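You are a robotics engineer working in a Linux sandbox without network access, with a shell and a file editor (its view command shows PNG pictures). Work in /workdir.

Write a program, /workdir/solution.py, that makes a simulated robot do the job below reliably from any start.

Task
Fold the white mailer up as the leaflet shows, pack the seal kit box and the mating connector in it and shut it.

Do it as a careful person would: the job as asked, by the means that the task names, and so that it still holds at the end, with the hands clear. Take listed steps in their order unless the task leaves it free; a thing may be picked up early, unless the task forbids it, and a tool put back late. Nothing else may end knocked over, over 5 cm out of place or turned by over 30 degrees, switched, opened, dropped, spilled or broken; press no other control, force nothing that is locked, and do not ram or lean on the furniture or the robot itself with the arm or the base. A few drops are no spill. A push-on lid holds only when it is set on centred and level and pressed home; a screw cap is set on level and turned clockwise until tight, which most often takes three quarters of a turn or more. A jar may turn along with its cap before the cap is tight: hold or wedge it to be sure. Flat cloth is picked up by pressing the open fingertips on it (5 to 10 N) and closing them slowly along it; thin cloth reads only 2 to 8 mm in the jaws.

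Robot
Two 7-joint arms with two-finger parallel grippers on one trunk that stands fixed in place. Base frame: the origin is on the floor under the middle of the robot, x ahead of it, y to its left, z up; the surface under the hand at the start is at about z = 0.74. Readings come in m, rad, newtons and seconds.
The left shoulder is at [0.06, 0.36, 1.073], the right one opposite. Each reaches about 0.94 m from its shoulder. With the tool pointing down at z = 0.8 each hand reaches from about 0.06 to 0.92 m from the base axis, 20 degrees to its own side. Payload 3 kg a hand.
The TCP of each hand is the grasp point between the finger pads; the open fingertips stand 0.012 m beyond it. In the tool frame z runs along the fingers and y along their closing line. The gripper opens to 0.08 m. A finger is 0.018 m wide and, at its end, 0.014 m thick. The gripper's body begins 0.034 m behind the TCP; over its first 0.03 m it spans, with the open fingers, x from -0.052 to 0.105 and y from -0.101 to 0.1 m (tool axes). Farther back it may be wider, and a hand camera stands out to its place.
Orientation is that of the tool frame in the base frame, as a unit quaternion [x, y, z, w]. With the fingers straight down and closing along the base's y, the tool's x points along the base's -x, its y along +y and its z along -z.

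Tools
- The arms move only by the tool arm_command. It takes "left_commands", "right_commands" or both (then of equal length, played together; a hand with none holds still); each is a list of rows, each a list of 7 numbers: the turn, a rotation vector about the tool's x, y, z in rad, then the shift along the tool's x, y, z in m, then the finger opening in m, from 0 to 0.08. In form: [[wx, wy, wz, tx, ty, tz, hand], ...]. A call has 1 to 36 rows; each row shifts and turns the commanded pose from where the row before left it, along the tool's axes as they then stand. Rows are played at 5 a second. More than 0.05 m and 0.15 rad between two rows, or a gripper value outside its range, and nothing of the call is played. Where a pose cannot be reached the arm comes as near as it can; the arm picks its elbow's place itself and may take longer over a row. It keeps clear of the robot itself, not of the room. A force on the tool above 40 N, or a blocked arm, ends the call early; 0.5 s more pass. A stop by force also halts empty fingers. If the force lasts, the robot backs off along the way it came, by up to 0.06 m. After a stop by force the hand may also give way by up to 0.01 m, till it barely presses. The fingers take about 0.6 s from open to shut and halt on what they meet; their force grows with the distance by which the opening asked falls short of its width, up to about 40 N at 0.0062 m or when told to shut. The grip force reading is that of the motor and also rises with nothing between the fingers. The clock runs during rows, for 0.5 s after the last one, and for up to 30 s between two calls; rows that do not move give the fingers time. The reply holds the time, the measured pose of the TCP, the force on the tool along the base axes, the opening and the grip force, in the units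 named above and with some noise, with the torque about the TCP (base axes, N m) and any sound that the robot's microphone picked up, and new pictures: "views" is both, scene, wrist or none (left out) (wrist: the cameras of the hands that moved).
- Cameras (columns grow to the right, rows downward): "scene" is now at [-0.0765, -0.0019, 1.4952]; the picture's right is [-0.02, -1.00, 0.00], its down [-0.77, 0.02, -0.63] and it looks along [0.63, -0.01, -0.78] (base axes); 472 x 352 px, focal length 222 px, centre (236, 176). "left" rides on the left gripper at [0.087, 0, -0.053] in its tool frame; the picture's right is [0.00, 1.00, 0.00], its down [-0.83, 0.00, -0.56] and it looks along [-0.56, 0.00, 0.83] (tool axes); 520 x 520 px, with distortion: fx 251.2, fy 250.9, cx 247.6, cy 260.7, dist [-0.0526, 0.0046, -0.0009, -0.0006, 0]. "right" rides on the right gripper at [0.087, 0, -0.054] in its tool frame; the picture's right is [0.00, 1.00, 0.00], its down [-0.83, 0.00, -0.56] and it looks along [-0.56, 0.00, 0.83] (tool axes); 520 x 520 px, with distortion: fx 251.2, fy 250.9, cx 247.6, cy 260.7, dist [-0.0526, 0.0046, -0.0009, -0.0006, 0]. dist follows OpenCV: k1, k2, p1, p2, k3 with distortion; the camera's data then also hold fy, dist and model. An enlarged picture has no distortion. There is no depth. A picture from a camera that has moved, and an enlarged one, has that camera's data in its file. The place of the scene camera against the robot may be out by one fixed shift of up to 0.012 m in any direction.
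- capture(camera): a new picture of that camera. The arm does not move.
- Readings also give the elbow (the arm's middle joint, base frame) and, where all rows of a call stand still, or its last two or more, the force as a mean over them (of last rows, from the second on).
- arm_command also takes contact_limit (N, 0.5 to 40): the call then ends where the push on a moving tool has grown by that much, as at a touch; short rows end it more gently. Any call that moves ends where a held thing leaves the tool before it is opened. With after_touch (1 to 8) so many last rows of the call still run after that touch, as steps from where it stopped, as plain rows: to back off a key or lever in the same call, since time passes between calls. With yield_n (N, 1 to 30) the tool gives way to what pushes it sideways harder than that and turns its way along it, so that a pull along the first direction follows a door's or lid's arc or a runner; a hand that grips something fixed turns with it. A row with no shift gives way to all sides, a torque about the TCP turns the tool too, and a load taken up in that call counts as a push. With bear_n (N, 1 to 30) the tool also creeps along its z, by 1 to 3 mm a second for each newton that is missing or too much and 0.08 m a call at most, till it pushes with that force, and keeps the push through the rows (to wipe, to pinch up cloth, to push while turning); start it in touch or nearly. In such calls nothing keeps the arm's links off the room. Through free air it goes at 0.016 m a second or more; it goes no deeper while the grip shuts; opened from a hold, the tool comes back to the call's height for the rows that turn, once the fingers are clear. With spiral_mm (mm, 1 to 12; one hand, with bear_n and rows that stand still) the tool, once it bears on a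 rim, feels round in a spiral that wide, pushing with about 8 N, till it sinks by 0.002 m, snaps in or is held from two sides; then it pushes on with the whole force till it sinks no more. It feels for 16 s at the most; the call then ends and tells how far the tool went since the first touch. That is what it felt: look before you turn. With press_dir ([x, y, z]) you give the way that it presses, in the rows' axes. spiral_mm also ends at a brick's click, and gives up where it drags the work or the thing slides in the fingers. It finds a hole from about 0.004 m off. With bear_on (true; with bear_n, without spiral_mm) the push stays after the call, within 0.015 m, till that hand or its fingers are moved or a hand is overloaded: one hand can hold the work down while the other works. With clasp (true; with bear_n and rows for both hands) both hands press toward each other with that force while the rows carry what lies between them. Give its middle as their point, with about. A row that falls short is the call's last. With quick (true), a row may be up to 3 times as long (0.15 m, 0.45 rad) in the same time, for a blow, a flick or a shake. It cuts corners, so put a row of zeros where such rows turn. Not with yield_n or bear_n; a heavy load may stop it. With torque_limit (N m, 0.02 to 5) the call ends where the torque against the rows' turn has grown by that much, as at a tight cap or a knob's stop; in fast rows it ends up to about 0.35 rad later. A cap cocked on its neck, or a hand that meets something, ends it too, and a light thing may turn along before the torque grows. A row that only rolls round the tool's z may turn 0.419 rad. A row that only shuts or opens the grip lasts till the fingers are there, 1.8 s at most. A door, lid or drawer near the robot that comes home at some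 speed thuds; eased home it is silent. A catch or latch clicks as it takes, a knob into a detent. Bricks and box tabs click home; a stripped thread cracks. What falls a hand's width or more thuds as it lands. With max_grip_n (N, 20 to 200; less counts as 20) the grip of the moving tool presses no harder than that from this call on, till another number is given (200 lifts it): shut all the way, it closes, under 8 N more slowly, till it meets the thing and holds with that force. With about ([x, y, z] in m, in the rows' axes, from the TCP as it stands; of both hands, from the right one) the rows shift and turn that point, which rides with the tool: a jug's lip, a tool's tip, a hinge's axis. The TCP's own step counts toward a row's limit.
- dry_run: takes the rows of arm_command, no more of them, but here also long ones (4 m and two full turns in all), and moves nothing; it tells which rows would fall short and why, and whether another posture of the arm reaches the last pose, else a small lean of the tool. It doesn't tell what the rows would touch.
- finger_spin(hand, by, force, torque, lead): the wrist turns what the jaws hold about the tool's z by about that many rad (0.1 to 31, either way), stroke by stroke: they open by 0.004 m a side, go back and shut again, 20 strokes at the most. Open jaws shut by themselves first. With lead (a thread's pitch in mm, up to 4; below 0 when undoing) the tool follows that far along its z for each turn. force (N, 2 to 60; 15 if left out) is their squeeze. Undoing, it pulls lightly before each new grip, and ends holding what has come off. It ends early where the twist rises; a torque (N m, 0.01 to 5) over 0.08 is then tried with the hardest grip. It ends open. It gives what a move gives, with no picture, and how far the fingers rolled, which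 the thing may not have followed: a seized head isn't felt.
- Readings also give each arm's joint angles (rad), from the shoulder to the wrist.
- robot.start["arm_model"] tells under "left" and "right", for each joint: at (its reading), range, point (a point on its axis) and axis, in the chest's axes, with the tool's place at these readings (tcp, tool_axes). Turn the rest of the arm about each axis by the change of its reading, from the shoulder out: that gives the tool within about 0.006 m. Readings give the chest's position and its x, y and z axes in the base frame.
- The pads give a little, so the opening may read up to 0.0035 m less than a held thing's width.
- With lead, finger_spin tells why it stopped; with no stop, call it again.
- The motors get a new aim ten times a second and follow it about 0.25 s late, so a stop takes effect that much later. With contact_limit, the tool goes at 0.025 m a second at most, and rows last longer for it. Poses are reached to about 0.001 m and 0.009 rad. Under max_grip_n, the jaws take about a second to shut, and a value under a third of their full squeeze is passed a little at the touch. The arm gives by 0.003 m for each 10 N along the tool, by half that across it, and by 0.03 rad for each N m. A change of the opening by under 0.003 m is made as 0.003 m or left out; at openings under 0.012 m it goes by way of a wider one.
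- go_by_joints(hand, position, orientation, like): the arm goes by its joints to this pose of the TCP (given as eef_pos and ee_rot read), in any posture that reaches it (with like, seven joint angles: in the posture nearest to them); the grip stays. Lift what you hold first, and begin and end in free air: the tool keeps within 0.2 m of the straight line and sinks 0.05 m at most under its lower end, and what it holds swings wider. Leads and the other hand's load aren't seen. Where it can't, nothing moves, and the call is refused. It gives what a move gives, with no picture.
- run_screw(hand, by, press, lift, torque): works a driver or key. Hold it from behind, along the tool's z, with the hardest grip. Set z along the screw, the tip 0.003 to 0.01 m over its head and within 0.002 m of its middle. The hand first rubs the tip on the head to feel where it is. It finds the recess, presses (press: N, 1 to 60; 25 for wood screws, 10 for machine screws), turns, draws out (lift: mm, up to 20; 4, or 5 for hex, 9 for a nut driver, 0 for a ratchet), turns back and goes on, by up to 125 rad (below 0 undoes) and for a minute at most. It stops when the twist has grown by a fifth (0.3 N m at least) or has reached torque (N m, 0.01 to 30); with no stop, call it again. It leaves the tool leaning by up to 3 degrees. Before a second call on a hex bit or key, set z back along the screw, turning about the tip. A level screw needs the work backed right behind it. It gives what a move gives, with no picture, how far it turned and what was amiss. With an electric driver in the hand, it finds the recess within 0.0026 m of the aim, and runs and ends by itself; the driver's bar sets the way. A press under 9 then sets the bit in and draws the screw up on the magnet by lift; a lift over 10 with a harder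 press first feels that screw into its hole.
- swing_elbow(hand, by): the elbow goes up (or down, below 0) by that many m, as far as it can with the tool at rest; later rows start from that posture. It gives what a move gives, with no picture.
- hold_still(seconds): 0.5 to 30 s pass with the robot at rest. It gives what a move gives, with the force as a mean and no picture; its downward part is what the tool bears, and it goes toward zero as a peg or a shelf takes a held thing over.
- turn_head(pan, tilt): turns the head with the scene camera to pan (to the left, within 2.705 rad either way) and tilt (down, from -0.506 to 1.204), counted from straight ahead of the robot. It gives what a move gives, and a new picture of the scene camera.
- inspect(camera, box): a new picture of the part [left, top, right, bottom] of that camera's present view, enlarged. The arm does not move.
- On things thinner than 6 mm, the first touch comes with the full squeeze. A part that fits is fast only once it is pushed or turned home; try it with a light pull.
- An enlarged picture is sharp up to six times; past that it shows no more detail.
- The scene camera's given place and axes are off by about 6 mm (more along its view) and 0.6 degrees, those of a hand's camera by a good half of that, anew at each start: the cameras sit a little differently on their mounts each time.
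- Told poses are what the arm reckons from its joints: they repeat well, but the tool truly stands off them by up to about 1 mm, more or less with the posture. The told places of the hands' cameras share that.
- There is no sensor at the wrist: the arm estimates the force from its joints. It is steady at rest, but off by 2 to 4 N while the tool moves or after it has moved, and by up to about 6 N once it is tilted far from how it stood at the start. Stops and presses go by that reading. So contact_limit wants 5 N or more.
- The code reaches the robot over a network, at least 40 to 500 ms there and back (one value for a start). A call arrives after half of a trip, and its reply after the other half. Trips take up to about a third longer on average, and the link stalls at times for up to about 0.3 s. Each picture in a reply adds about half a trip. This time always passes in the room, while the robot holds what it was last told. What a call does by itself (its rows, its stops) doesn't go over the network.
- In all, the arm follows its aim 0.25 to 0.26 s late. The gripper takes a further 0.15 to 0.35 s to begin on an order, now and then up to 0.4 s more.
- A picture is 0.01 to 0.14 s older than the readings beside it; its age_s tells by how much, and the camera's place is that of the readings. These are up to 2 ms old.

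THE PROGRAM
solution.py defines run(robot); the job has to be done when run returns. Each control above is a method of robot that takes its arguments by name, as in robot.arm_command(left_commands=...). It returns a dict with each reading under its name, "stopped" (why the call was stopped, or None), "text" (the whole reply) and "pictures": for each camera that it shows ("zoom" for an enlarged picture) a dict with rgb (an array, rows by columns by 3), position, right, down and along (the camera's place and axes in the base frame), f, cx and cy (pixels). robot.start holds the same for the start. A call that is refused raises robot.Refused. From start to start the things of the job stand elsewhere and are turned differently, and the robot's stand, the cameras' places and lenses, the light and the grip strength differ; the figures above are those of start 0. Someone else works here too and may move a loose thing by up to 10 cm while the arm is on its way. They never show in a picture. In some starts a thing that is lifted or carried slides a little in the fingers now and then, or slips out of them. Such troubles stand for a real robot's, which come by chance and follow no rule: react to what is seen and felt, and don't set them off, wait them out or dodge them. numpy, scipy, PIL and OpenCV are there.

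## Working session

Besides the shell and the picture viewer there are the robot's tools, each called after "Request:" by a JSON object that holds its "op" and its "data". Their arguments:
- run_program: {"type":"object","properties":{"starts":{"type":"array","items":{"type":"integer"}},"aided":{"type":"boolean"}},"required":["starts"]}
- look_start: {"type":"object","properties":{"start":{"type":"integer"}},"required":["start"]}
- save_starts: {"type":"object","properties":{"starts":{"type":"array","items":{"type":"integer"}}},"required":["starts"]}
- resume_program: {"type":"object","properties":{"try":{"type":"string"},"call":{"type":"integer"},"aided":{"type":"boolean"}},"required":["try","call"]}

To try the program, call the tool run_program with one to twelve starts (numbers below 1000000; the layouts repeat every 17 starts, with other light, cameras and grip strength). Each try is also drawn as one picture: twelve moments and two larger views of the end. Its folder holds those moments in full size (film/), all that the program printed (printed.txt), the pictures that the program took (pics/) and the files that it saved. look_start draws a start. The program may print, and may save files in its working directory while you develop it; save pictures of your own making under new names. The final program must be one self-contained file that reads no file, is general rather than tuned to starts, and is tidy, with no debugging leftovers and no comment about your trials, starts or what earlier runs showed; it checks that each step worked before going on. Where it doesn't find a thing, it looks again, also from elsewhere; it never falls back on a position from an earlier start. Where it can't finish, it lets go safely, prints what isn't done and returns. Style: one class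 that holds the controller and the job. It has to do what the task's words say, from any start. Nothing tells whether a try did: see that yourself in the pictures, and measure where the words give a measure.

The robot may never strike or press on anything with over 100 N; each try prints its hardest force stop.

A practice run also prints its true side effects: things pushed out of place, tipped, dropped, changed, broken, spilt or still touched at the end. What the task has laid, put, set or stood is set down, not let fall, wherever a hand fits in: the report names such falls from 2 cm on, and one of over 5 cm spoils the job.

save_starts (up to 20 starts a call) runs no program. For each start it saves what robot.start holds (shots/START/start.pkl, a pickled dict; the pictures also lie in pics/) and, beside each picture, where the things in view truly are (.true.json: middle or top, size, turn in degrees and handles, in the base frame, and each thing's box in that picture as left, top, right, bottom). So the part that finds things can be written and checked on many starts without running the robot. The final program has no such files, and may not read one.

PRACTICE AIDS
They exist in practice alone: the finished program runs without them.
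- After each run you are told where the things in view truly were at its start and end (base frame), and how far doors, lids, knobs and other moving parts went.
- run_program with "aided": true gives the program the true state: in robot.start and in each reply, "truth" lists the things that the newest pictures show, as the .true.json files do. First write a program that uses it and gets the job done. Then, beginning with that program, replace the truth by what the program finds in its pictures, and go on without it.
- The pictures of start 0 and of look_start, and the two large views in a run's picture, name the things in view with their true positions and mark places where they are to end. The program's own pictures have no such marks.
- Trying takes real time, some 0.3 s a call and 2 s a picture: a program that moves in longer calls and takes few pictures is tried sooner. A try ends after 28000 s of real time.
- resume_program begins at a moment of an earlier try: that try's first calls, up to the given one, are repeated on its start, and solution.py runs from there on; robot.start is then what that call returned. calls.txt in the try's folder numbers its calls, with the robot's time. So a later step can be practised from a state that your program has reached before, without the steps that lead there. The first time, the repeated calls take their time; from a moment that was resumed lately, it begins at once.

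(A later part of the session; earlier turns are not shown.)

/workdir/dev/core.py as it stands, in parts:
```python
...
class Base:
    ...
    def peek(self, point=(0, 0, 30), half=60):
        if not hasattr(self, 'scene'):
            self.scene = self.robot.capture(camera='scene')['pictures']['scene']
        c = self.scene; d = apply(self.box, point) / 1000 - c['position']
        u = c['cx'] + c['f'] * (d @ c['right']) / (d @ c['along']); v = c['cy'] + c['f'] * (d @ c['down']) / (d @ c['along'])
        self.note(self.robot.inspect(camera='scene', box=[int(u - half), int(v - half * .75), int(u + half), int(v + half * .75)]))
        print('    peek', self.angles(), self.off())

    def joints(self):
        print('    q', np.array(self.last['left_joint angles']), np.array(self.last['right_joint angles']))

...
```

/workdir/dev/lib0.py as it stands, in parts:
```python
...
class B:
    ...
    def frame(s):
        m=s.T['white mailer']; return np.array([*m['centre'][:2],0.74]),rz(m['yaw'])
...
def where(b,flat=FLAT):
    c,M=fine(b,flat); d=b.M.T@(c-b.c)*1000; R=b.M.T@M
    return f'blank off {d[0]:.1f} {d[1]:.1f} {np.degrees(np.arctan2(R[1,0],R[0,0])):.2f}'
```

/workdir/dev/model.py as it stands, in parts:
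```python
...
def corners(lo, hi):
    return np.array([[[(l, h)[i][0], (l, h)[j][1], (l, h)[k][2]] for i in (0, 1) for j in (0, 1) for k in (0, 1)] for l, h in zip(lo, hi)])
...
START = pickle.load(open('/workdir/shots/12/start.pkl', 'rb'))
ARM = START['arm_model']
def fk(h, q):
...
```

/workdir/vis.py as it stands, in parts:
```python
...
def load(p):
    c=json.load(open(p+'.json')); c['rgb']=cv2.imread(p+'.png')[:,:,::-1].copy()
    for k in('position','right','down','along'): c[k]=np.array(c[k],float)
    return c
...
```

```bash
cd /workdir && mkdir -p src && cat > src/a_head.py <<'E'
"""Fold a roll-end mailer, pack the seal kit and the connector, and shut it.

Lengths are in mm and angles in degrees. Folds are planned in the mailer's frame: its origin is on
the table under the middle of the base, y points to the lid and z up. The holding hand works on the
-x side and the folding hand on the +x side; mirroring the frame swaps them.
"""
import cv2
import numpy as np
from scipy.optimize import least_squares
from scipy.spatial.transform import Rotation

TABLE = 740.0
WORLD = np.eye(4)
MIRROR = np.diag([-1., 1, 1, 1])
SIDE = {'left': 1, 'right': -1}
MIDDLE = (0, 50, 0)     # middle of the flat blank

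# Points of the hand, in the tool frame.
TIP = (0, 0, 12)
EDGE = (-9, 0, 12)      # the fingertips' edge away from the camera
NEAR = (9, 0, 12)       # the fingertips' edge on the camera's side
SHUT_TIPS = np.array([(x, y, 0) for x in (-9, 9) for y in (-14.3, 14.3)])
HULL = np.array([(x, y, z) for xs, half, zs in (((-20, 20), 100, (-34, -107)), ((-52,), 15, (-43, -80)), ((108,), 15, (-48, -82)))
                 for x in xs for y in (-half, half) for z in zs], float)

# Hand, size, OpenCV hue range, height of the fingertips in the grip, and x of its place in the mailer.
ITEMS = {
    'seal kit box': dict(hand='left', size=(84, 48, 19), hue=(98, 118), grip=7, slot=-16),
    'mating connector': dict(hand='right', size=(51, 18, 20), hue=(3, 16), grip=4.5, slot=32),
}


def sin(degrees):
    return np.sin(np.radians(degrees))


def cos(degrees):
    return np.cos(np.radians(degrees))


def wrap(degrees):
    return (degrees + 180) % 360 - 180


def spin(vector):
    """Rotation matrix of a rotation vector in degrees."""
    return cv2.Rodrigues(np.radians(np.asarray(vector, float)))[0]


def turn(axis, degrees):
    return spin(np.eye(3)['xyz'.index(axis)] * degrees)


def rigid(R=np.eye(3), point=(0, 0, 0)):
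    T = np.eye(4)
    T[:3, :3], T[:3, 3] = R, point
    return T


def shift(x, y, z):
    return rigid(point=(x, y, z))


def place(R, point, at=TIP):
    """Pose with orientation R that puts its own point `at` on `point`."""
    return rigid(R, np.asarray(point, float) - R @ np.asarray(at, float))


def about(axis, degrees, point):
    return place(turn(axis, degrees), point, point)


def apply(T, points):
    return np.asarray(points, float) @ T[:3, :3].T + T[:3, 3]


def yaw_of(T):
    return np.degrees(np.arctan2(-T[0, 1], T[1, 1]))


def tool(camera, lean=0, toward=0):
    """Fingers down with the camera at azimuth `camera`, then the wrist leant toward azimuth `toward`."""
    return turn('z', toward) @ turn('y', lean) @ turn('z', camera - toward) @ np.diag([1., -1, -1])


def lean_and_roll(R, near):
    """An orientation as a lean (rotation vector) and the camera's azimuth closest to `near`."""
    axis = np.cross((0, 0, -1), R[:, 2])
    size = np.linalg.norm(axis)
    lean = axis / max(size, 1e-9) * np.degrees(np.arctan2(size, -R[2, 2]))
    camera = spin(-lean) @ R[:, 0]
    return np.r_[lean, near + wrap(np.degrees(np.arctan2(camera[1], camera[0])) - near)]


def project(view, points):
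    seen = (np.asarray(points, float) - view['pose'][:3, 3]) @ view['pose'][:3, :3]
    return view['centre'] + view['f'] * seen[..., :2] / np.maximum(seen[..., 2:], 1)


def sample(image, pixels):
    pixels = np.float32(pixels - 0.5)
    return cv2.remap(image, pixels[..., 0], pixels[..., 1], cv2.INTER_LINEAR)


def blank_panels():
    """The blank: name -> (parent, point on the crease, direction away from the crease, convex outline)."""
    def strip(half, near, far):
        return [(-half, near), (half, near), (half, far), (-half, far)]

    panels = {
        'base': (None, (0, 0), (0, 1), strip(88.2, -54, 54)),
        'front': ('base', (0, -54), (0, -1), strip(85, -54, -118.5)),
        'back': ('base', (0, 54), (0, 1), strip(85, 54, 119)),
        'lid': ('back', (0, 119), (0, 1), strip(77.3, 119, 223.7)),
        'tuck': ('lid', (0, 223.7), (0, 1), [(-72, 223.7), (72, 223.7), (72, 259), (66, 275), (50, 281.3), (-50, 281.3), (-66, 275), (-72, 259)]),
    }
    ear = np.array([(85, 116.5), (109.5, 114.5), (134.3, 100.3), (134.3, 60), (130, 56.5), (85, 56.5)])
    for mark, side in (('-', -1), ('+', 1)):
        for name, parent, outline in (
                ('front ear', 'front', ear * (1, -1)),
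                ('back ear', 'back', ear),
                ('wing', 'lid', [(77.3, 121.5), (86, 123), (95, 127), (110, 139), (120, 151), (131.5, 166.5), (131.5, 197), (77.3, 216.5)]),
                ('outer', 'base', [(88.2, -55.3), (153.3, -55.3), (153.3, 55.3), (88.2, 55.3)]),
                ('top', 'outer' + mark, [(153.3, -53), (160, -53), (160, 53), (153.3, 53)]),
                ('inner', 'top' + mark, [(160, -51.5), (222.3, -48.2), (222.3, 48.2), (160, 51.5)])):
            panels[name + mark] = (parent, (side * outline[0][0], 0), (side, 0), np.multiply(outline, (side, 1)))
    return {name: (*panel[:3], cv2.convexHull(np.float32(panel[3]))[:, 0]) for name, panel in panels.items()}


def blank_edges():
    """Points along the panels' outlines: panel number, place, outward direction, and whether the card is cut there."""
    outlines = [panel[3] for panel in PANELS.values()]
    found = []
    for number, outline in enumerate(outlines):
        for start, end in zip(outline, np.roll(outline, -1, 0)):
            length = np.linalg.norm(end - start)
            outward = np.array([end[1] - start[1], start[0] - end[0]]) / length
            for along in np.arange(2.5, length - 2, 4):
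                point = start + (end - start) * along / length
                cut = all(cv2.pointPolygonTest(other, (point + outward).tolist(), False) < 0 for other in outlines)
                found.append((number, (*point, 0), (*outward, 0), cut))
    return [np.array(column) for column in zip(*found)]


PANELS = blank_panels()
EDGE_PANEL, EDGE_POINT, EDGE_OUT, EDGE_CUT = blank_edges()


def panel_frames(box, folds):
    """For each panel, the transform from the flat blank to where it is with these fold angles."""
    frames = {None: box @ shift(0, 0, 1.5)}
    for name, (parent, (x, y), (u, v), _) in PANELS.items():
        frames[name] = frames[parent] @ place(spin(np.array((v, -u, 0)) * folds.get(name, 0)), (x, y, 0), (x, y, 0))
    return np.array([frames[name] for name in PANELS])


def on_panels(frames, numbers, points):
    return np.einsum('nij,nj->ni', frames[numbers, :3, :3], points) + frames[numbers, :3, 3]


E
cat > src/c_see.py <<'E'
    # ------------------------------------------------------------------ pictures

    def view(self, camera, picture):
        """A picture without distortion, with its camera's calibrated pose and the pixels that the arms may hide."""
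        rgb, f, centre = np.ascontiguousarray(picture['rgb'], np.uint8), picture['f'], np.array((picture['cx'], picture['cy']))
        if picture.get('dist') is not None:
            lens, pinhole = (np.array([[f, 0, centre[0]], [0, fy, centre[1]], [0, 0, 1]]) for fy in (picture['fy'], f))
            rgb = cv2.undistort(rgb, lens, np.array(picture['dist'], float), None, pinhole)
        told = rigid(np.array([picture[axis] for axis in ('right', 'down', 'along')]).T, 1000 * np.array(picture['position']))
        view = dict(camera=camera, rgb=rgb, grey=np.float32(rgb.mean(2)), f=f, centre=centre, pose=told @ self.mount[camera])
        view['hidden'] = self.arm_mask(view)
        return view

    def arm_mask(self, view):
        mask = np.zeros(view['grey'].shape, np.uint8)
        eye, along = view['pose'][:3, 3], view['pose'][:3, 2]
        for hand in SIDE:
            pose, joints = self.measured(hand), self.joint_places(hand)
            fingers = [(x, y, z) for x in (-12, 12) for y in (-70, 70) for z in (-34, 14)]
            if view['camera'] == hand:
                for part in (HULL[:8], fingers):
                    cv2.fillConvexPoly(mask, cv2.convexHull(np.int32(np.clip(project(view, apply(pose, part)), -3e3, 3e3))), 1)
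                continue
            cv2.fillConvexPoly(mask, cv2.convexHull(np.int32(np.clip(project(view, apply(pose, np.r_[HULL * 1.08, fingers])), -3e3, 3e3))), 1)
            chain = [*joints[[1, 3, 5, 6]], apply(pose, (0, 0, -100))]
            for start, end, radius in zip(chain, chain[1:], (110, 100, 80, 65)):
                for point in np.linspace(start, end, 12):
                    depth = (point - eye) @ along
                    if depth > radius:
                        cv2.circle(mask, np.int32(project(view, point)).tolist(), int(radius * view['f'] / depth), 1, -1)
        mask[:4] = mask[-4:] = mask[:, :4] = mask[:, -4:] = 1
        return mask

    def joint_places(self, hand):
        model, moved, places = self.robot.start['arm_model'][hand], np.eye(4), []
        change = np.degrees(np.subtract(self.state[hand + '_joint angles'], model['at']))
        for point, axis, angle in zip(1000 * np.array(model['point']), np.array(model['axis']), change):
            places.append(apply(moved, point))
            moved = moved @ place(spin(axis * angle), point, point)
        return np.array(places) @ np.array(self.state['chest axes']) + 1000 * np.array(self.state['chest position'])

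    def capture(self, camera):
        picture = self.robot.capture(camera=camera)['pictures'][camera]
        view = self.view(camera, picture)
        if camera == 'scene':
            self.scene = view
        return view

    def close_up(self):
        """An enlarged scene picture of the place where the mailer should be."""
        pixels = project(self.scene, on_panels(panel_frames(self.box, self.folds), EDGE_PANEL, EDGE_POINT))
        size = np.array(self.scene['grey'].shape[::-1])
        half = size / 2 * np.clip(((np.ptp(pixels, axis=0) + 18) / size).max(), 1 / 6, 1)
        middle = np.clip((pixels.min(0) + pixels.max(0)) / 2, half, size - half)
        box = np.r_[middle - half, middle + half].round().astype(int).tolist()
        return self.view('scene', self.robot.inspect(camera='scene', box=box)['pictures']['zoom'])

    # ------------------------------------------------------------------ seeing the mailer

    def outline(self, view, box, folds):
        """The card's edges that show as a step from bright to dark: panel numbers, points, pixels, outward normals."""
        frames, eye = panel_frames(box, folds), view['pose'][:3, 3]
        inverse = np.linalg.inv(frames)
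        eyes = inverse[:, :3, :3] @ eye + inverse[:, :3, 3]
        faces = np.sign(eyes[:, 2:]) * (0, 0, 1.5)
        points = EDGE_POINT + faces[EDGE_PANEL]
        places = on_panels(frames, EDGE_PANEL, points)
        pixels = project(view, places)
        along, outward, across = (project(view, on_panels(frames, EDGE_PANEL, points + step)) - pixels
                                  for step in (np.cross(EDGE_OUT, (0, 0, 1)), EDGE_OUT, -2 * faces[EDGE_PANEL]))
        normals = along[:, ::-1] * (1, -1) / np.maximum(np.linalg.norm(along, axis=1, keepdims=True), 1e-6)
        normals *= np.sign((normals * outward).sum(1, keepdims=True))
        thickness = (across * normals).sum(1)
        one_pixel = normals @ view['pose'][:3, :2].T * ((places - eye) @ view['pose'][:3, 2:3]) / view['f']

        def reach(targets):
            """How far rays toward the targets run before they meet card; 1 is at the target."""
            hits = np.full((len(PANELS), len(targets)), np.inf)
            for number, (*_, corners) in enumerate(PANELS.values()):
                rays = apply(inverse[number], targets) - eyes[number]
                far = (faces[number, 2] - eyes[number, 2]) / np.where(rays[:, 2] == 0, 1e-9, rays[:, 2])
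                offsets = (eyes[number] + far[:, None] * rays)[:, None, :2] - corners
                sides = np.roll(corners, -1, 0) - corners
                inside = (sides[:, 0] * offsets[..., 1] >= sides[:, 1] * offsets[..., 0]).all(1) & (far > 0)
                hits[number, inside] = far[inside]
            return hits

        within, beyond = places - 3 * one_pixel, places + (np.maximum(thickness, 0)[:, None] + 3) * one_pixel
        front, behind = reach(within), reach(beyond).min(0)
        ground = eye[0] + (beyond[:, 0] - eye[0]) * (eye[2] - TABLE) / np.maximum(eye[2] - beyond[:, 2], 1)
        shows = (front.argmin(0) == EDGE_PANEL) & np.isfinite(front.min(0))
        dark = np.isinf(behind) & (ground < self.far) | EDGE_CUT & (thickness > 1.2) & (behind > 1)
        keep = shows & dark
        return EDGE_PANEL[keep], points[keep], pixels[keep], normals[keep]

    def steps(self, view, pixels, normals, reach):
        """Per edge point: the offset and the contrast of the best step from bright to dark, and whether it is in sight."""
        offsets = np.arange(-reach - 2, reach + 2.1, 0.5)
        lines = pixels[:, None] + offsets[:, None] * normals[:, None]
        profile = sum(sample(view['grey'], lines + aside * normals[:, None, ::-1] * (1, -1)) for aside in (-1, 0, 1)) / 3
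        profile = cv2.GaussianBlur(profile, (5, 1), 1.2)
        drop = profile[:, :-2] - profile[:, 2:]
        best = 3 + (drop * np.exp(-0.5 * (offsets[1:-1] / reach) ** 2))[:, 3:-3].argmax(1)
        rows = np.arange(len(pixels))
        before, peak, after = (drop[rows, best + k] for k in (-1, 0, 1))
        fine = np.clip((after - before) / np.maximum(2 * (2 * peak - before - after), 1e-3), -1, 1)
        contrast = (profile[rows, best - 3] - profile[rows, best + 5]) / (profile[rows, best + 1] + 10)
        return offsets[best + 1] + fine / 2, contrast, sample(1 - view['hidden'], lines).all(1)

    def agreement(self, view, box, folds):
        """Per edge point in sight, how well the picture shows it, from 0 to 1."""
        _, _, pixels, normals = self.outline(view, box, folds)
        if not len(pixels):
            return np.zeros(0)
        offsets, contrast, free = self.steps(view, pixels, normals, 3)
        return (np.clip(contrast / 0.2, 0, 1) * np.exp(-0.5 * (offsets / 1.5) ** 2))[free]

    def search(self, view, span, step, turns):
        """Try the mailer's outline all over a square round its last place and keep the best match."""
        grey = np.log(view['grey'] + 10)
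        blur = max(1, 0.6 * step * view['f'] / np.linalg.norm(view['pose'][:3, 3] - self.box[:3, 3]))
        grey = cv2.GaussianBlur(grey, (0, 0), blur)
        slopes = [cv2.Sobel(grey, -1, *order) * np.float32(blur * (1 - view['hidden'])) for order in ((1, 0), (0, 1))]
        steps = np.arange(-span, span + 1, step)
        grid = np.stack(np.meshgrid(steps, steps, [0]), -1).reshape(-1, 1, 3)
        best = (-np.inf, self.box)
        for angle in turns:
            box = about('z', angle, self.box[:3, 3]) @ self.box
            numbers, points, _, normals = self.outline(view, box, self.folds)
            if not len(points):
                continue
            some = np.linspace(0, len(points) - 1, 130).astype(int)
            pixels = project(view, on_panels(panel_frames(box, self.folds), numbers[some], points[some]) + grid)
            score = np.clip(-sum(sample(slope, pixels) * normals[some, k] for k, slope in enumerate(slopes)), -1, 1.2).mean(1)
            if score.max() > best[0]:
                best = (score.max(), shift(*grid[score.argmax(), 0]) @ box)
        self.box = best[1]

    def refine(self, views, creases=(), cameras=(), reaches=(6, 3, 2)):
        """Fit the mailer's pose, the named creases' angles and the named cameras' mounts to the edges in the views."""
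        box, folds, poses = self.box, self.folds, [view['pose'] for view in views]
        spread = np.array([20, 20, 10] + [15] * len(creases) + [s for camera in cameras for s in MOUNT_SPREAD[camera]], float)

        def unpack(values):
            mounts = {camera: rigid(spin(error[:3]), error[3:]) for camera, error in zip(cameras, values[3 + len(creases):].reshape(-1, 6))}
            for view, pose in zip(views, poses):
                view['pose'] = pose @ mounts.get(view['camera'], WORLD)
            angles = {name: folds.get(name, 0) + change for name, change in zip(creases, values[3:])}
            return box @ rigid(turn('z', values[2]), (*values[:2], 0)), {**folds, **angles}, mounts

        def residuals(values, matches):
            frames = panel_frames(*unpack(values)[:2])
            errors = np.concatenate([np.zeros(0)] + [((project(view, on_panels(frames, numbers, points)) - targets) * normals).sum(1)
                                                     for view, numbers, points, targets, normals in matches])
            return np.r_[np.sign(errors) * np.sqrt(np.log1p((errors / 0.7) ** 2)) / 2, values / spread]

        values = np.zeros(len(spread))
        for reach in reaches:
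            matches, state = [], unpack(values)[:2]
            for view in views:
                numbers, points, pixels, normals = self.outline(view, *state)
                if len(points):
                    offsets, contrast, free = self.steps(view, pixels, normals, reach)
                    good = free & (contrast > 0.1)
                    matches.append((view, numbers[good], points[good], (pixels + offsets[:, None] * normals)[good], normals[good]))
            values = least_squares(residuals, values, args=(matches,), x_scale=spread, diff_step=None, max_nfev=25, ftol=1e-4).x
        self.box, self.folds, mounts = unpack(values)
        for camera, mount in mounts.items():
            self.mount[camera] = self.mount[camera] @ mount

    # ------------------------------------------------------------------ seeing the table and the items

    def top_view(self, view, image, height, xs, ys):
        """An image of this view laid out on a level plane, one row for each of xs and one column for each of ys."""
        return sample(image, project(view, np.stack(np.meshgrid(xs, ys, [TABLE + height], indexing='ij'), -1)[:, :, 0]))

    def measure_table(self, view):
        """Find the table's front edge and the foot of what stands behind the blank."""
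        middle = apply(self.box, MIDDLE)
        card = np.zeros(view['grey'].shape, np.uint8)
        for frame, (*_, corners) in zip(panel_frames(self.box, self.folds), PANELS.values()):
            cv2.fillConvexPoly(card, np.int32(project(view, apply(frame, np.c_[corners, 0 * corners[:, 0]]))), 1)
        xs, ys = middle[0] + np.arange(-340, 520, 4), np.arange(-520, 521, 4)
        grey = self.top_view(view, view['grey'], 0, xs, ys)
        bare = self.top_view(view, 1 - (cv2.dilate(card, np.ones((5, 5))) | view['hidden']), 0, xs, ys) > 0
        level = np.log(grey + 10)
        change = np.ma.median(np.ma.array(level[4:] - level[:-4], mask=~(bare[4:] & bare[:-4])), axis=1).filled(0)
        steps = xs[4:][(np.abs(change) > 0.1) & (xs[4:] < middle[0] - 60)]
        self.edge = steps.max() - 12 if len(steps) else middle[0] - 200
        table = np.median(grey[bare & (np.abs(xs - middle[0]) < 120)[:, None]])
        bright = np.uint8(bare & (grey > 0.6 * table + 0.4 * np.median(view['grey'][card > 0])) & (xs > middle[0])[:, None] & (np.abs(ys) < 330))
        _, _, stats, _ = cv2.connectedComponentsWithStats(bright)
        feet = [xs[top] for _, top, _, _, area in stats[1:] if area * 16 > 6000]
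        self.far = min(feet, default=middle[0] + 255)

    def spot(self, view, name, height=0):
        """Where an item lies in a view: its middle and the azimuth of its long side, or None."""
        item, found = ITEMS[name], []
        length, width, tall = item['size']
        hue, saturation, value = cv2.split(cv2.cvtColor(view['rgb'], cv2.COLOR_RGB2HSV))
        coloured = np.uint8((hue >= item['hue'][0]) & (hue <= item['hue'][1]) & (saturation > 125) & (value > 25)) * 255
        xs, ys = np.arange(self.edge - 10, self.far + 120, 1.5), np.arange(-760, 760, 1.5)
        mask = np.uint8(self.top_view(view, coloured, height + tall / 2, xs, ys) > 127)
        for contour in cv2.findContours(cv2.morphologyEx(mask, cv2.MORPH_CLOSE, np.ones((7, 7))), cv2.RETR_EXTERNAL, cv2.CHAIN_APPROX_NONE)[0]:
            blob = cv2.moments(cv2.convexHull(contour))
            share = blob['m00'] * 1.5 ** 2 / (length * width)
            if 0.5 < share < 2:
                middle = np.array((xs[0] + 1.5 * blob['m01'] / blob['m00'], ys[0] + 1.5 * blob['m10'] / blob['m00'], TABLE + height))
                azimuth = np.degrees(np.arctan2(2 * blob['mu11'], blob['mu02'] - blob['mu20'])) / 2
                found.append((abs(np.log(share / 1.15)), middle, azimuth))
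        return min(found, key=lambda entry: entry[0])[1:] if found else None

E
python3 - <<'E'
import pickle
s=pickle.load(open('/workdir/shots/3/start.pkl','rb'))
print([k for k in s]); print({k:(v if k!='rgb' else v.shape) for k,v in s['pictures']['left'].items()})
print(s['arm_model']['left'])
print(s['chest axes'] if 'chest axes' in s else '', s.get('chest position'))
E
```

```text
['stopped', 'text', 'time_s', 'left_eef_pos', 'left_ee_rot', 'left_ft_force', 'left_ft_torque', 'left_opening', 'left_grip_force', 'left_joint angles', 'left_elbow', 'right_eef_pos', 'right_ee_rot', 'right_ft_force', 'right_ft_torque', 'right_opening', 'right_grip_force', 'right_joint angles', 'right_elbow', 'chest position', 'chest axes', 'head pan, tilt', 'pictures', 'arm_model']
{'position': array([0.396 , 0.1882, 1.0734]), 'right': array([9.e-04, 1.e+00, 5.e-04]), 'down': array([ 0.828 , -0.001 ,  0.5608]), 'along': array([ 5.608e-01, -2.000e-04, -8.280e-01]), 'f': 251.2, 'cx': 247.6, 'cy': 260.7, 'fy': 250.9, 'dist': array([-0.0526,  0.0046, -0.0009, -0.0006,  0.    ]), 'model': 'radial', 'age_s': 0.026, 'rgb': (520, 520, 3)}
{'at': [0.26302, -0.2063, 0.1206, 2.44241, 0.03089, 0.90495, 0.36163], 'range': [[-2.86234, 2.86234], [-1.72788, 1.72788], [-2.86234, 2.86234], [0.10472, 3.03687], [-2.86234, 2.86234], [-0.57596, 3.12414], [-3.64774, 2.07694]], 'point': [[0.06, 0.36, 0.0], [0.06, 0.36, 0.0], [-0.0025, 0.3768, 0.3093], [0.0723, 0.3464, 0.3261], [0.4014, 0.2192, 0.1535], [0.4014, 0.2192, 0.1535], [0.4836, 0.1881, 0.0464]], 'axis': [[0.0, 0.0, -1.0], [0.26, 0.9656, 0.0], [0.1978, -0.0533, -0.9788], [0.3718, 0.928, 0.0246], [-0.7351, 0.2781, 0.6183], [0.3541, 0.9352, 0.0004], [0.0006, -0.0006, 1.0]], 'slides': [False, False, False, False, False, False, False], 'tcp': [0.4836, 0.1881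, -0.0536], 'tool_axes': [[-1.0, 0.0003, 0.0006], [0.0003, 1.0, 0.0006], [-0.0006, 0.0006, -1.0]]}
[[1.0, 0.0, 0.0], [0.0, 1.0, 0.0], [0.0, 0.0, 1.0]] [0.0, 0.0001, 1.0731]
```

```bash
cd /workdir && python3 - <<'E'
s=open('src/a_head.py').read()
s=s.replace("# Hand, size, OpenCV","""# How far a camera's true mount may be off the told one: three turns and three shifts.
MOUNT_SPREAD = {'scene': (0.6,) * 3 + (10,) * 3, 'left': (0.35,) * 3 + (3,) * 3, 'right': (0.35,) * 3 + (3,) * 3}

# Hand, size, OpenCV""")
open('src/a_head.py','w').write(s)
E
cat > src/b_ctl.py <<'E'
class MailerJob:
    def __init__(self, robot):
        self.robot, self.state = robot, robot.start
        self.aim = {hand: self.measured(hand) for hand in SIDE}
        self.roll = {hand: lean_and_roll(self.aim[hand][:3, :3], 180)[3] for hand in SIDE}
        self.gap = {hand: float(np.clip(self.opening(hand), 0, 80)) for hand in SIDE}
        self.mount = {camera: np.eye(4) for camera in MOUNT_SPREAD}
        self.scene = None
        self.box, self.folds = shift(550, 0, TABLE), {}
        self.edge, self.far = 0, 2000
        self.holder, self.folder = 'left', 'right'
        self.clicks = 0

    # ------------------------------------------------------------------ the arms

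    def measured(self, hand):
        return rigid(Rotation.from_quat(self.state[hand + '_ee_rot']).as_matrix(), 1000 * np.array(self.state[hand + '_eef_pos']))

    def opening(self, hand):
        return 1000 * self.state[hand + '_opening']

    def world(self, pose, frame=None):
        """A pose in the mailer's frame as a pose in the base frame; a mirrored frame mirrors the hand too."""
        pose = (self.box if frame is None else frame) @ pose
        return pose @ np.diag([1, np.sign(np.linalg.det(pose)), 1, 1])

    def local(self, pose):
        return self.world(pose, np.linalg.inv(self.box))

    def set_holder(self, hand):
        if hand != self.holder:
            self.holder, self.folder = self.folder, self.holder
            self.box = self.box @ MIRROR
            self.folds = {name.translate(str.maketrans('+-', '-+')): angle for name, angle in self.folds.items()}

    def rows(self, paths, speed, rate, frame):
        """Cut the hands' paths into rows of arm_command; the hands pass their waypoints together."""
        rows = {hand: [] for hand in paths}
        aim, roll, gap = dict(self.aim), dict(self.roll), dict(self.gap)
        for index in range(max(map(len, paths.values()))):
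            legs, count = {}, 1
            for hand, path in paths.items():
                way = path[index] if index < len(path) else None
                goal, opening = way if isinstance(way, tuple) else (way, None) if isinstance(way, np.ndarray) else (None, way)
                goal = aim[hand] if goal is None else self.world(goal, frame)
                start = np.r_[aim[hand][:3, 3], lean_and_roll(aim[hand][:3, :3], roll[hand])]
                end = np.r_[goal[:3, 3], lean_and_roll(goal[:3, :3], start[6])]
                if abs(end[6] - start[6]) > 45:
                    end[3:] = lean_and_roll(goal[:3, :3], 180 - 50 * SIDE[hand])
                change = end - start
                seconds = max(np.linalg.norm(change[:3]) / speed, (np.linalg.norm(change[3:6]) + abs(change[6])) / rate)
                count = max(count, int(np.ceil(5 * seconds - 1e-6)))
                legs[hand], roll[hand], gap[hand] = (start, end), end[6], gap[hand] if opening is None else opening
            for hand, (start, end) in legs.items():
                for state in np.linspace(start, end, count + 1)[1:]:
                    pose = rigid(spin(state[3:6]) @ tool(state[6]), state[:3])
                    if apply(pose, HULL)[:, 2].min() < TABLE - 2:
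                        raise RuntimeError('a hand would meet the table')
                    step = np.linalg.inv(aim[hand]) @ pose
                    row = np.r_[Rotation.from_matrix(step[:3, :3]).as_rotvec(), step[:3, 3] / 1000, gap[hand] / 1000]
                    rows[hand].append(row.tolist())
                    aim[hand] = pose
        self.aim, self.roll, self.gap = aim, roll, gap
        return rows

    def move(self, paths, speed=100, rate=40, frame=None, may_stop=False, **options):
        """Play paths, one for each hand named. A waypoint is a pose, an opening, both, or None to wait a row.

        Returns why the move ended early, or None. Unless it may stop, an early end is an error.
        """
        rows = self.rows(paths, speed, rate, frame)
        for first in range(0, max(map(len, rows.values())), 36):
            part = {hand: rows[hand][first:first + 36] for hand in rows}
            self.state = self.robot.arm_command(**{hand + '_commands': part[hand] for hand in part}, **options)
            self.clicks += self.state['text'].count('click')
            stop = self.state['stopped'] or ('out of reach' if 'out of reach' in self.state['text'] else None)
            if stop:
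                self.aim.update({hand: self.measured(hand) for hand in (SIDE if self.state['stopped'] else paths)})
                if may_stop:
                    return stop
                raise RuntimeError(f'a move ended early ({stop})')
        if 'bear_n' in options:
            self.aim.update({hand: self.measured(hand) for hand in paths})
        return None

    def wait(self, seconds):
        self.state = self.robot.hold_still(seconds=seconds)

E
cat > off.py <<'E'
"""Offline helpers for the perception."""
import pickle, json, glob, time, sys
exec(open('/workdir/src/a_head.py').read() + open('/workdir/src/b_ctl.py').read() + open('/workdir/src/c_see.py').read())
np.set_printoptions(precision=1, suppress=True, linewidth=200)
class R: pass
def job(start):
    r = R(); r.start = start; return MailerJob(r)
def draw(j, view, scale=2):
    im = cv2.resize(view['rgb'][:, :, ::-1], None, fx=scale, fy=scale, interpolation=cv2.INTER_CUBIC)
    im[cv2.resize(view['hidden'], None, fx=scale, fy=scale) > 0, 0] //= 2
    _, _, px, n = j.outline(view, j.box, j.folds)
    if len(px):
        o, c, free = j.steps(view, px, n, 3)
        for p, oo, cc, f in zip(px, o, c, free):
            cv2.circle(im, np.int32((p * scale - .5) * 4).tolist(), 5, (255, 0, 0) if not f else (0, 255, 0) if abs(oo) < 1.2 and cc > .1 else (0, 0, 255), -1, cv2.LINE_AA, 2)
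    return im
def sheet(ims, cols, path='/workdir/pics/b.png'):
    h, w = max(i.shape[0] for i in ims), max(i.shape[1] for i in ims)
    ims = [np.pad(i, ((0, h - i.shape[0]), (0, w - i.shape[1]), (0, 0))) for i in ims]; ims += [ims[0] * 0] * (-len(ims) % cols)
    cv2.imwrite(path, np.vstack([np.hstack(ims[i:i + cols]) for i in range(0, len(ims), cols)]))
E
cat > t.py <<'E'
from off import *
ims=[]
for s in range(17):
    st=pickle.load(open(f'shots/{s}/start.pkl','rb')); j=job(st)
    T={}
    for f in glob.glob(f'shots/{s}/pics/*.true.json'):
        d=json.load(open(f)); T.update({t['name']:t for t in (d if isinstance(d,list) else d['things'])})
    m=T['white mailer']; t0=time.time()
    V={k:j.view(k,st['pictures'][k]) for k in ('scene','left','right')}
    j.search(V['scene'],330,12,range(0,360,5)); t1=time.time()
    err=lambda: np.r_[j.box[:2,3]-1000*np.array(m['centre'][:2]), wrap(yaw_of(j.box)-m['yaw'])]
    e0=err(); j.refine([V['scene']],reaches=(3,2)); e1=err()
    j.refine(list(V.values()),cameras=list(V),reaches=(20,10,5,3,2)); e2=err(); t2=time.time()
    j.measure_table(V['scene'])
    out=f"{s:2d} {e0} {e1} {e2} q={[round(float(j.agreement(v,j.box,j.folds).mean()),2) for v in V.values()]} edge {j.edge:.0f} far {j.far:.0f} t={t1-t0:.1f},{t2-t1:.1f}"
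    for n,o in (('seal kit box',0),('mating connector',90)):
        for k in ('scene',ITEMS[n]['hand']):
            r=j.spot(V[k],n); out+=' '+(str(np.r_[r[0][:2]-1000*np.array(T[n]['centre'][:2]),wrap(2*(r[1]-T[n]['yaw']-o))/2]) if r else 'none')
    print(out)
    if s in (2,14,13): ims+=[draw(j,v,1) for v in V.values()]
sheet(ims,3)
E
python3 t.py
```

```text
 0 [15. -7. -2.] [  7.8 -11.   -0.1] [-2.5 -0.5  0.2] q=[0.98, 0.98, 0.96] edge 330 far 778 t=2.5,0.4 none [-1.  -2.6  0.3] [-0.3 -0.8 -0.3] [ 2.3 -2.1 -4.3]
 1 [-3. -3. -2.] [-5.1  1.5 -0.6] [-2.4 -1.5 -0.5] q=[0.98, 0.97, 0.96] edge 282 far 758 t=2.5,0.4 [-0.8 -3.2  1.4] [  9.8 -10.2 -22.5] [ 0.8  0.5 -6. ] [ 0.8  0.8 -0.7]
 2 [-7. 16.  0.] [-2.5 12.4  0.4] [-3.3  1.2  0.7] q=[0.98, 0.98, 0.95] edge 432 far 916 t=2.5,0.4 [-3.5  0.1  3.9] [-3.5 -1.2  1.9] [-4.7  1.2 -2.6] [-3.3  1.   0.4]
 3 [ 4. -2.  2.] [-0.2  0.3  0. ] [-1.4 -0.9  0.3] q=[0.98, 0.97, 0.95] edge 231 far 695 t=2.5,0.4 [-6.3 -4.1  9.5] none [-6.   3.4 -1.3] [-2.7  3.9 -0.4]
 4 [-4. 15. -1.] [ 0.2 12.8  0. ] [ 0.1  0.3 -0.2] q=[0.97, 0.96, 0.97] edge 485 far 973 t=2.6,0.5 [ 1.  -5.3  7.7] [1.9 0.3 0.3] [ 3.1  3.  -8.4] [ 4.8  2.6 -2.9]
 5 [13.  2.  2.] [13.2  7.1  0.9] [ 0.1 -1.8  0.2] q=[0.98, 0.97, 0.96] edge 437 far 921 t=2.8,0.4 [ 3.5 -3.8  4.1] [ 4.9 -2.2  1. ] [-3.  -1.2 -9.4] [-2.   1.   0.1]
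 6 [ 8. 11.  3.] [ 2.5 10.3  0.5] [-1.6 -1.1  0.5] q=[0.98, 0.96, 0.95] edge 234 far 698 t=2.8,0.4 [-3.7 -2.8  3.1] [-1.4 -2.7 -0. ] [-2.6  1.2 -3.9] [-5.7 -0.2  0.1]
 7 [-6. -7. -2.] [ 0.2 -1.2 -0.3] [ 1.4  0.2 -0.2] q=[0.98, 0.94, 0.96] edge 287 far 739 t=2.7,0.5 [ 3.2 -1.8 -5.3] [ 1.7 -1.2  0. ] [ 3.4  0.8 -2.7] [ 2.8  1.  -0.8]
 8 [11. 11.  1.] [3.6 8.3 0.5] [-8.1  1.1  0.1] q=[0.97, 0.95, 0.96] edge 279 far 763 t=2.7,0.5 [-26.9 -10.  -17. ] [-9.3  2.4  0.1] [-10.2   4.1  -1.5] [-7.9  4.1 -0.2]
 9 [ 21. -13.  -1.] [15.3 -8.6  0.2] [-1.   1.3  0.1] q=[0.98, 0.95, 0.96] edge 334 far 810 t=2.6,0.7 [-1.9 -0.2  0.2] [0.1 1.5 0.1] [ 0.3  0.5 12.2] [-1.2  0.6  0.8]
10 [21.  1.  1.] [14.8  2.2 -0.4] [-0.4  2.8  0.2] q=[0.98, 0.94, 0.97] edge 382 far 878 t=2.6,0.4 [-3.4 -3.4 18.3] [-0.6  2.8 -0.1] [  5.9   6.3 -14.2] [ 6.2  6.4 -4.9]
11 [ 6.  3. -1.] [5.3 7.3 0.1] [-3.4 -2.   0. ] q=[0.98, 0.95, 0.95] edge 330 far 754 t=2.5,0.5 [-3.4 -5.1 -5.4] [-3.2  0.6 -0.6] [-0.7 -3.5 -0.8] [-0.5 -2.4  1.3]
12 [  6. -20.   2.] [  7.6 -16.8   0.6] [0.5 1.9 0.2] q=[0.98, 0.98, 0.96] edge 234 far 738 t=2.8,0.5 [ 0.5 -1.2 -0.4] [0.  1.3 2.8] [ 3.6  3.4 -4.2] none
13 [10.  3.  3.] [ 7.1 -2.4  0.1] [ 1.3 -1.1  0.4] q=[0.98, 0.94, 0.95] edge 236 far 740 t=2.5,0.4 [ 2.1 -7.4  5.1] none [-0.1 -2.4  2.8] none
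14 [-7. -4. -3.] [-4.3 -0.9 -0.4] [-1.8  2.  -0.4] q=[0.98, 0.95, 0.94] edge 335 far 819 t=2.6,0.4 none [0.8 1.1 0.3] [-4.   9.8 -3.8] [-2.2  6.6  0.7]
15 [ 3. 18. -1.] [-2.1 14.8  0.9] [-1.1 -0.1  0.4] q=[0.98, 0.95, 0.96] edge 382 far 886 t=2.4,0.4 [-3.8 -5.1  9.1] [-1.9 -1.2  0.3] [ 1.1 -1.3 -0.7] [ 2.6 -1.8  1.6]
16 [ 13. -11.  -1.] [ 8.3 -6.7 -0. ] [ 0.7 -0.3  0.2] q=[0.98, 0.96, 0.95] edge 285 far 797 t=2.5,0.4 [ 1.8 -2.6  3.6] none [ 3.7  2.1 -4. ] [ 5.1  2.1 -2.7]
```

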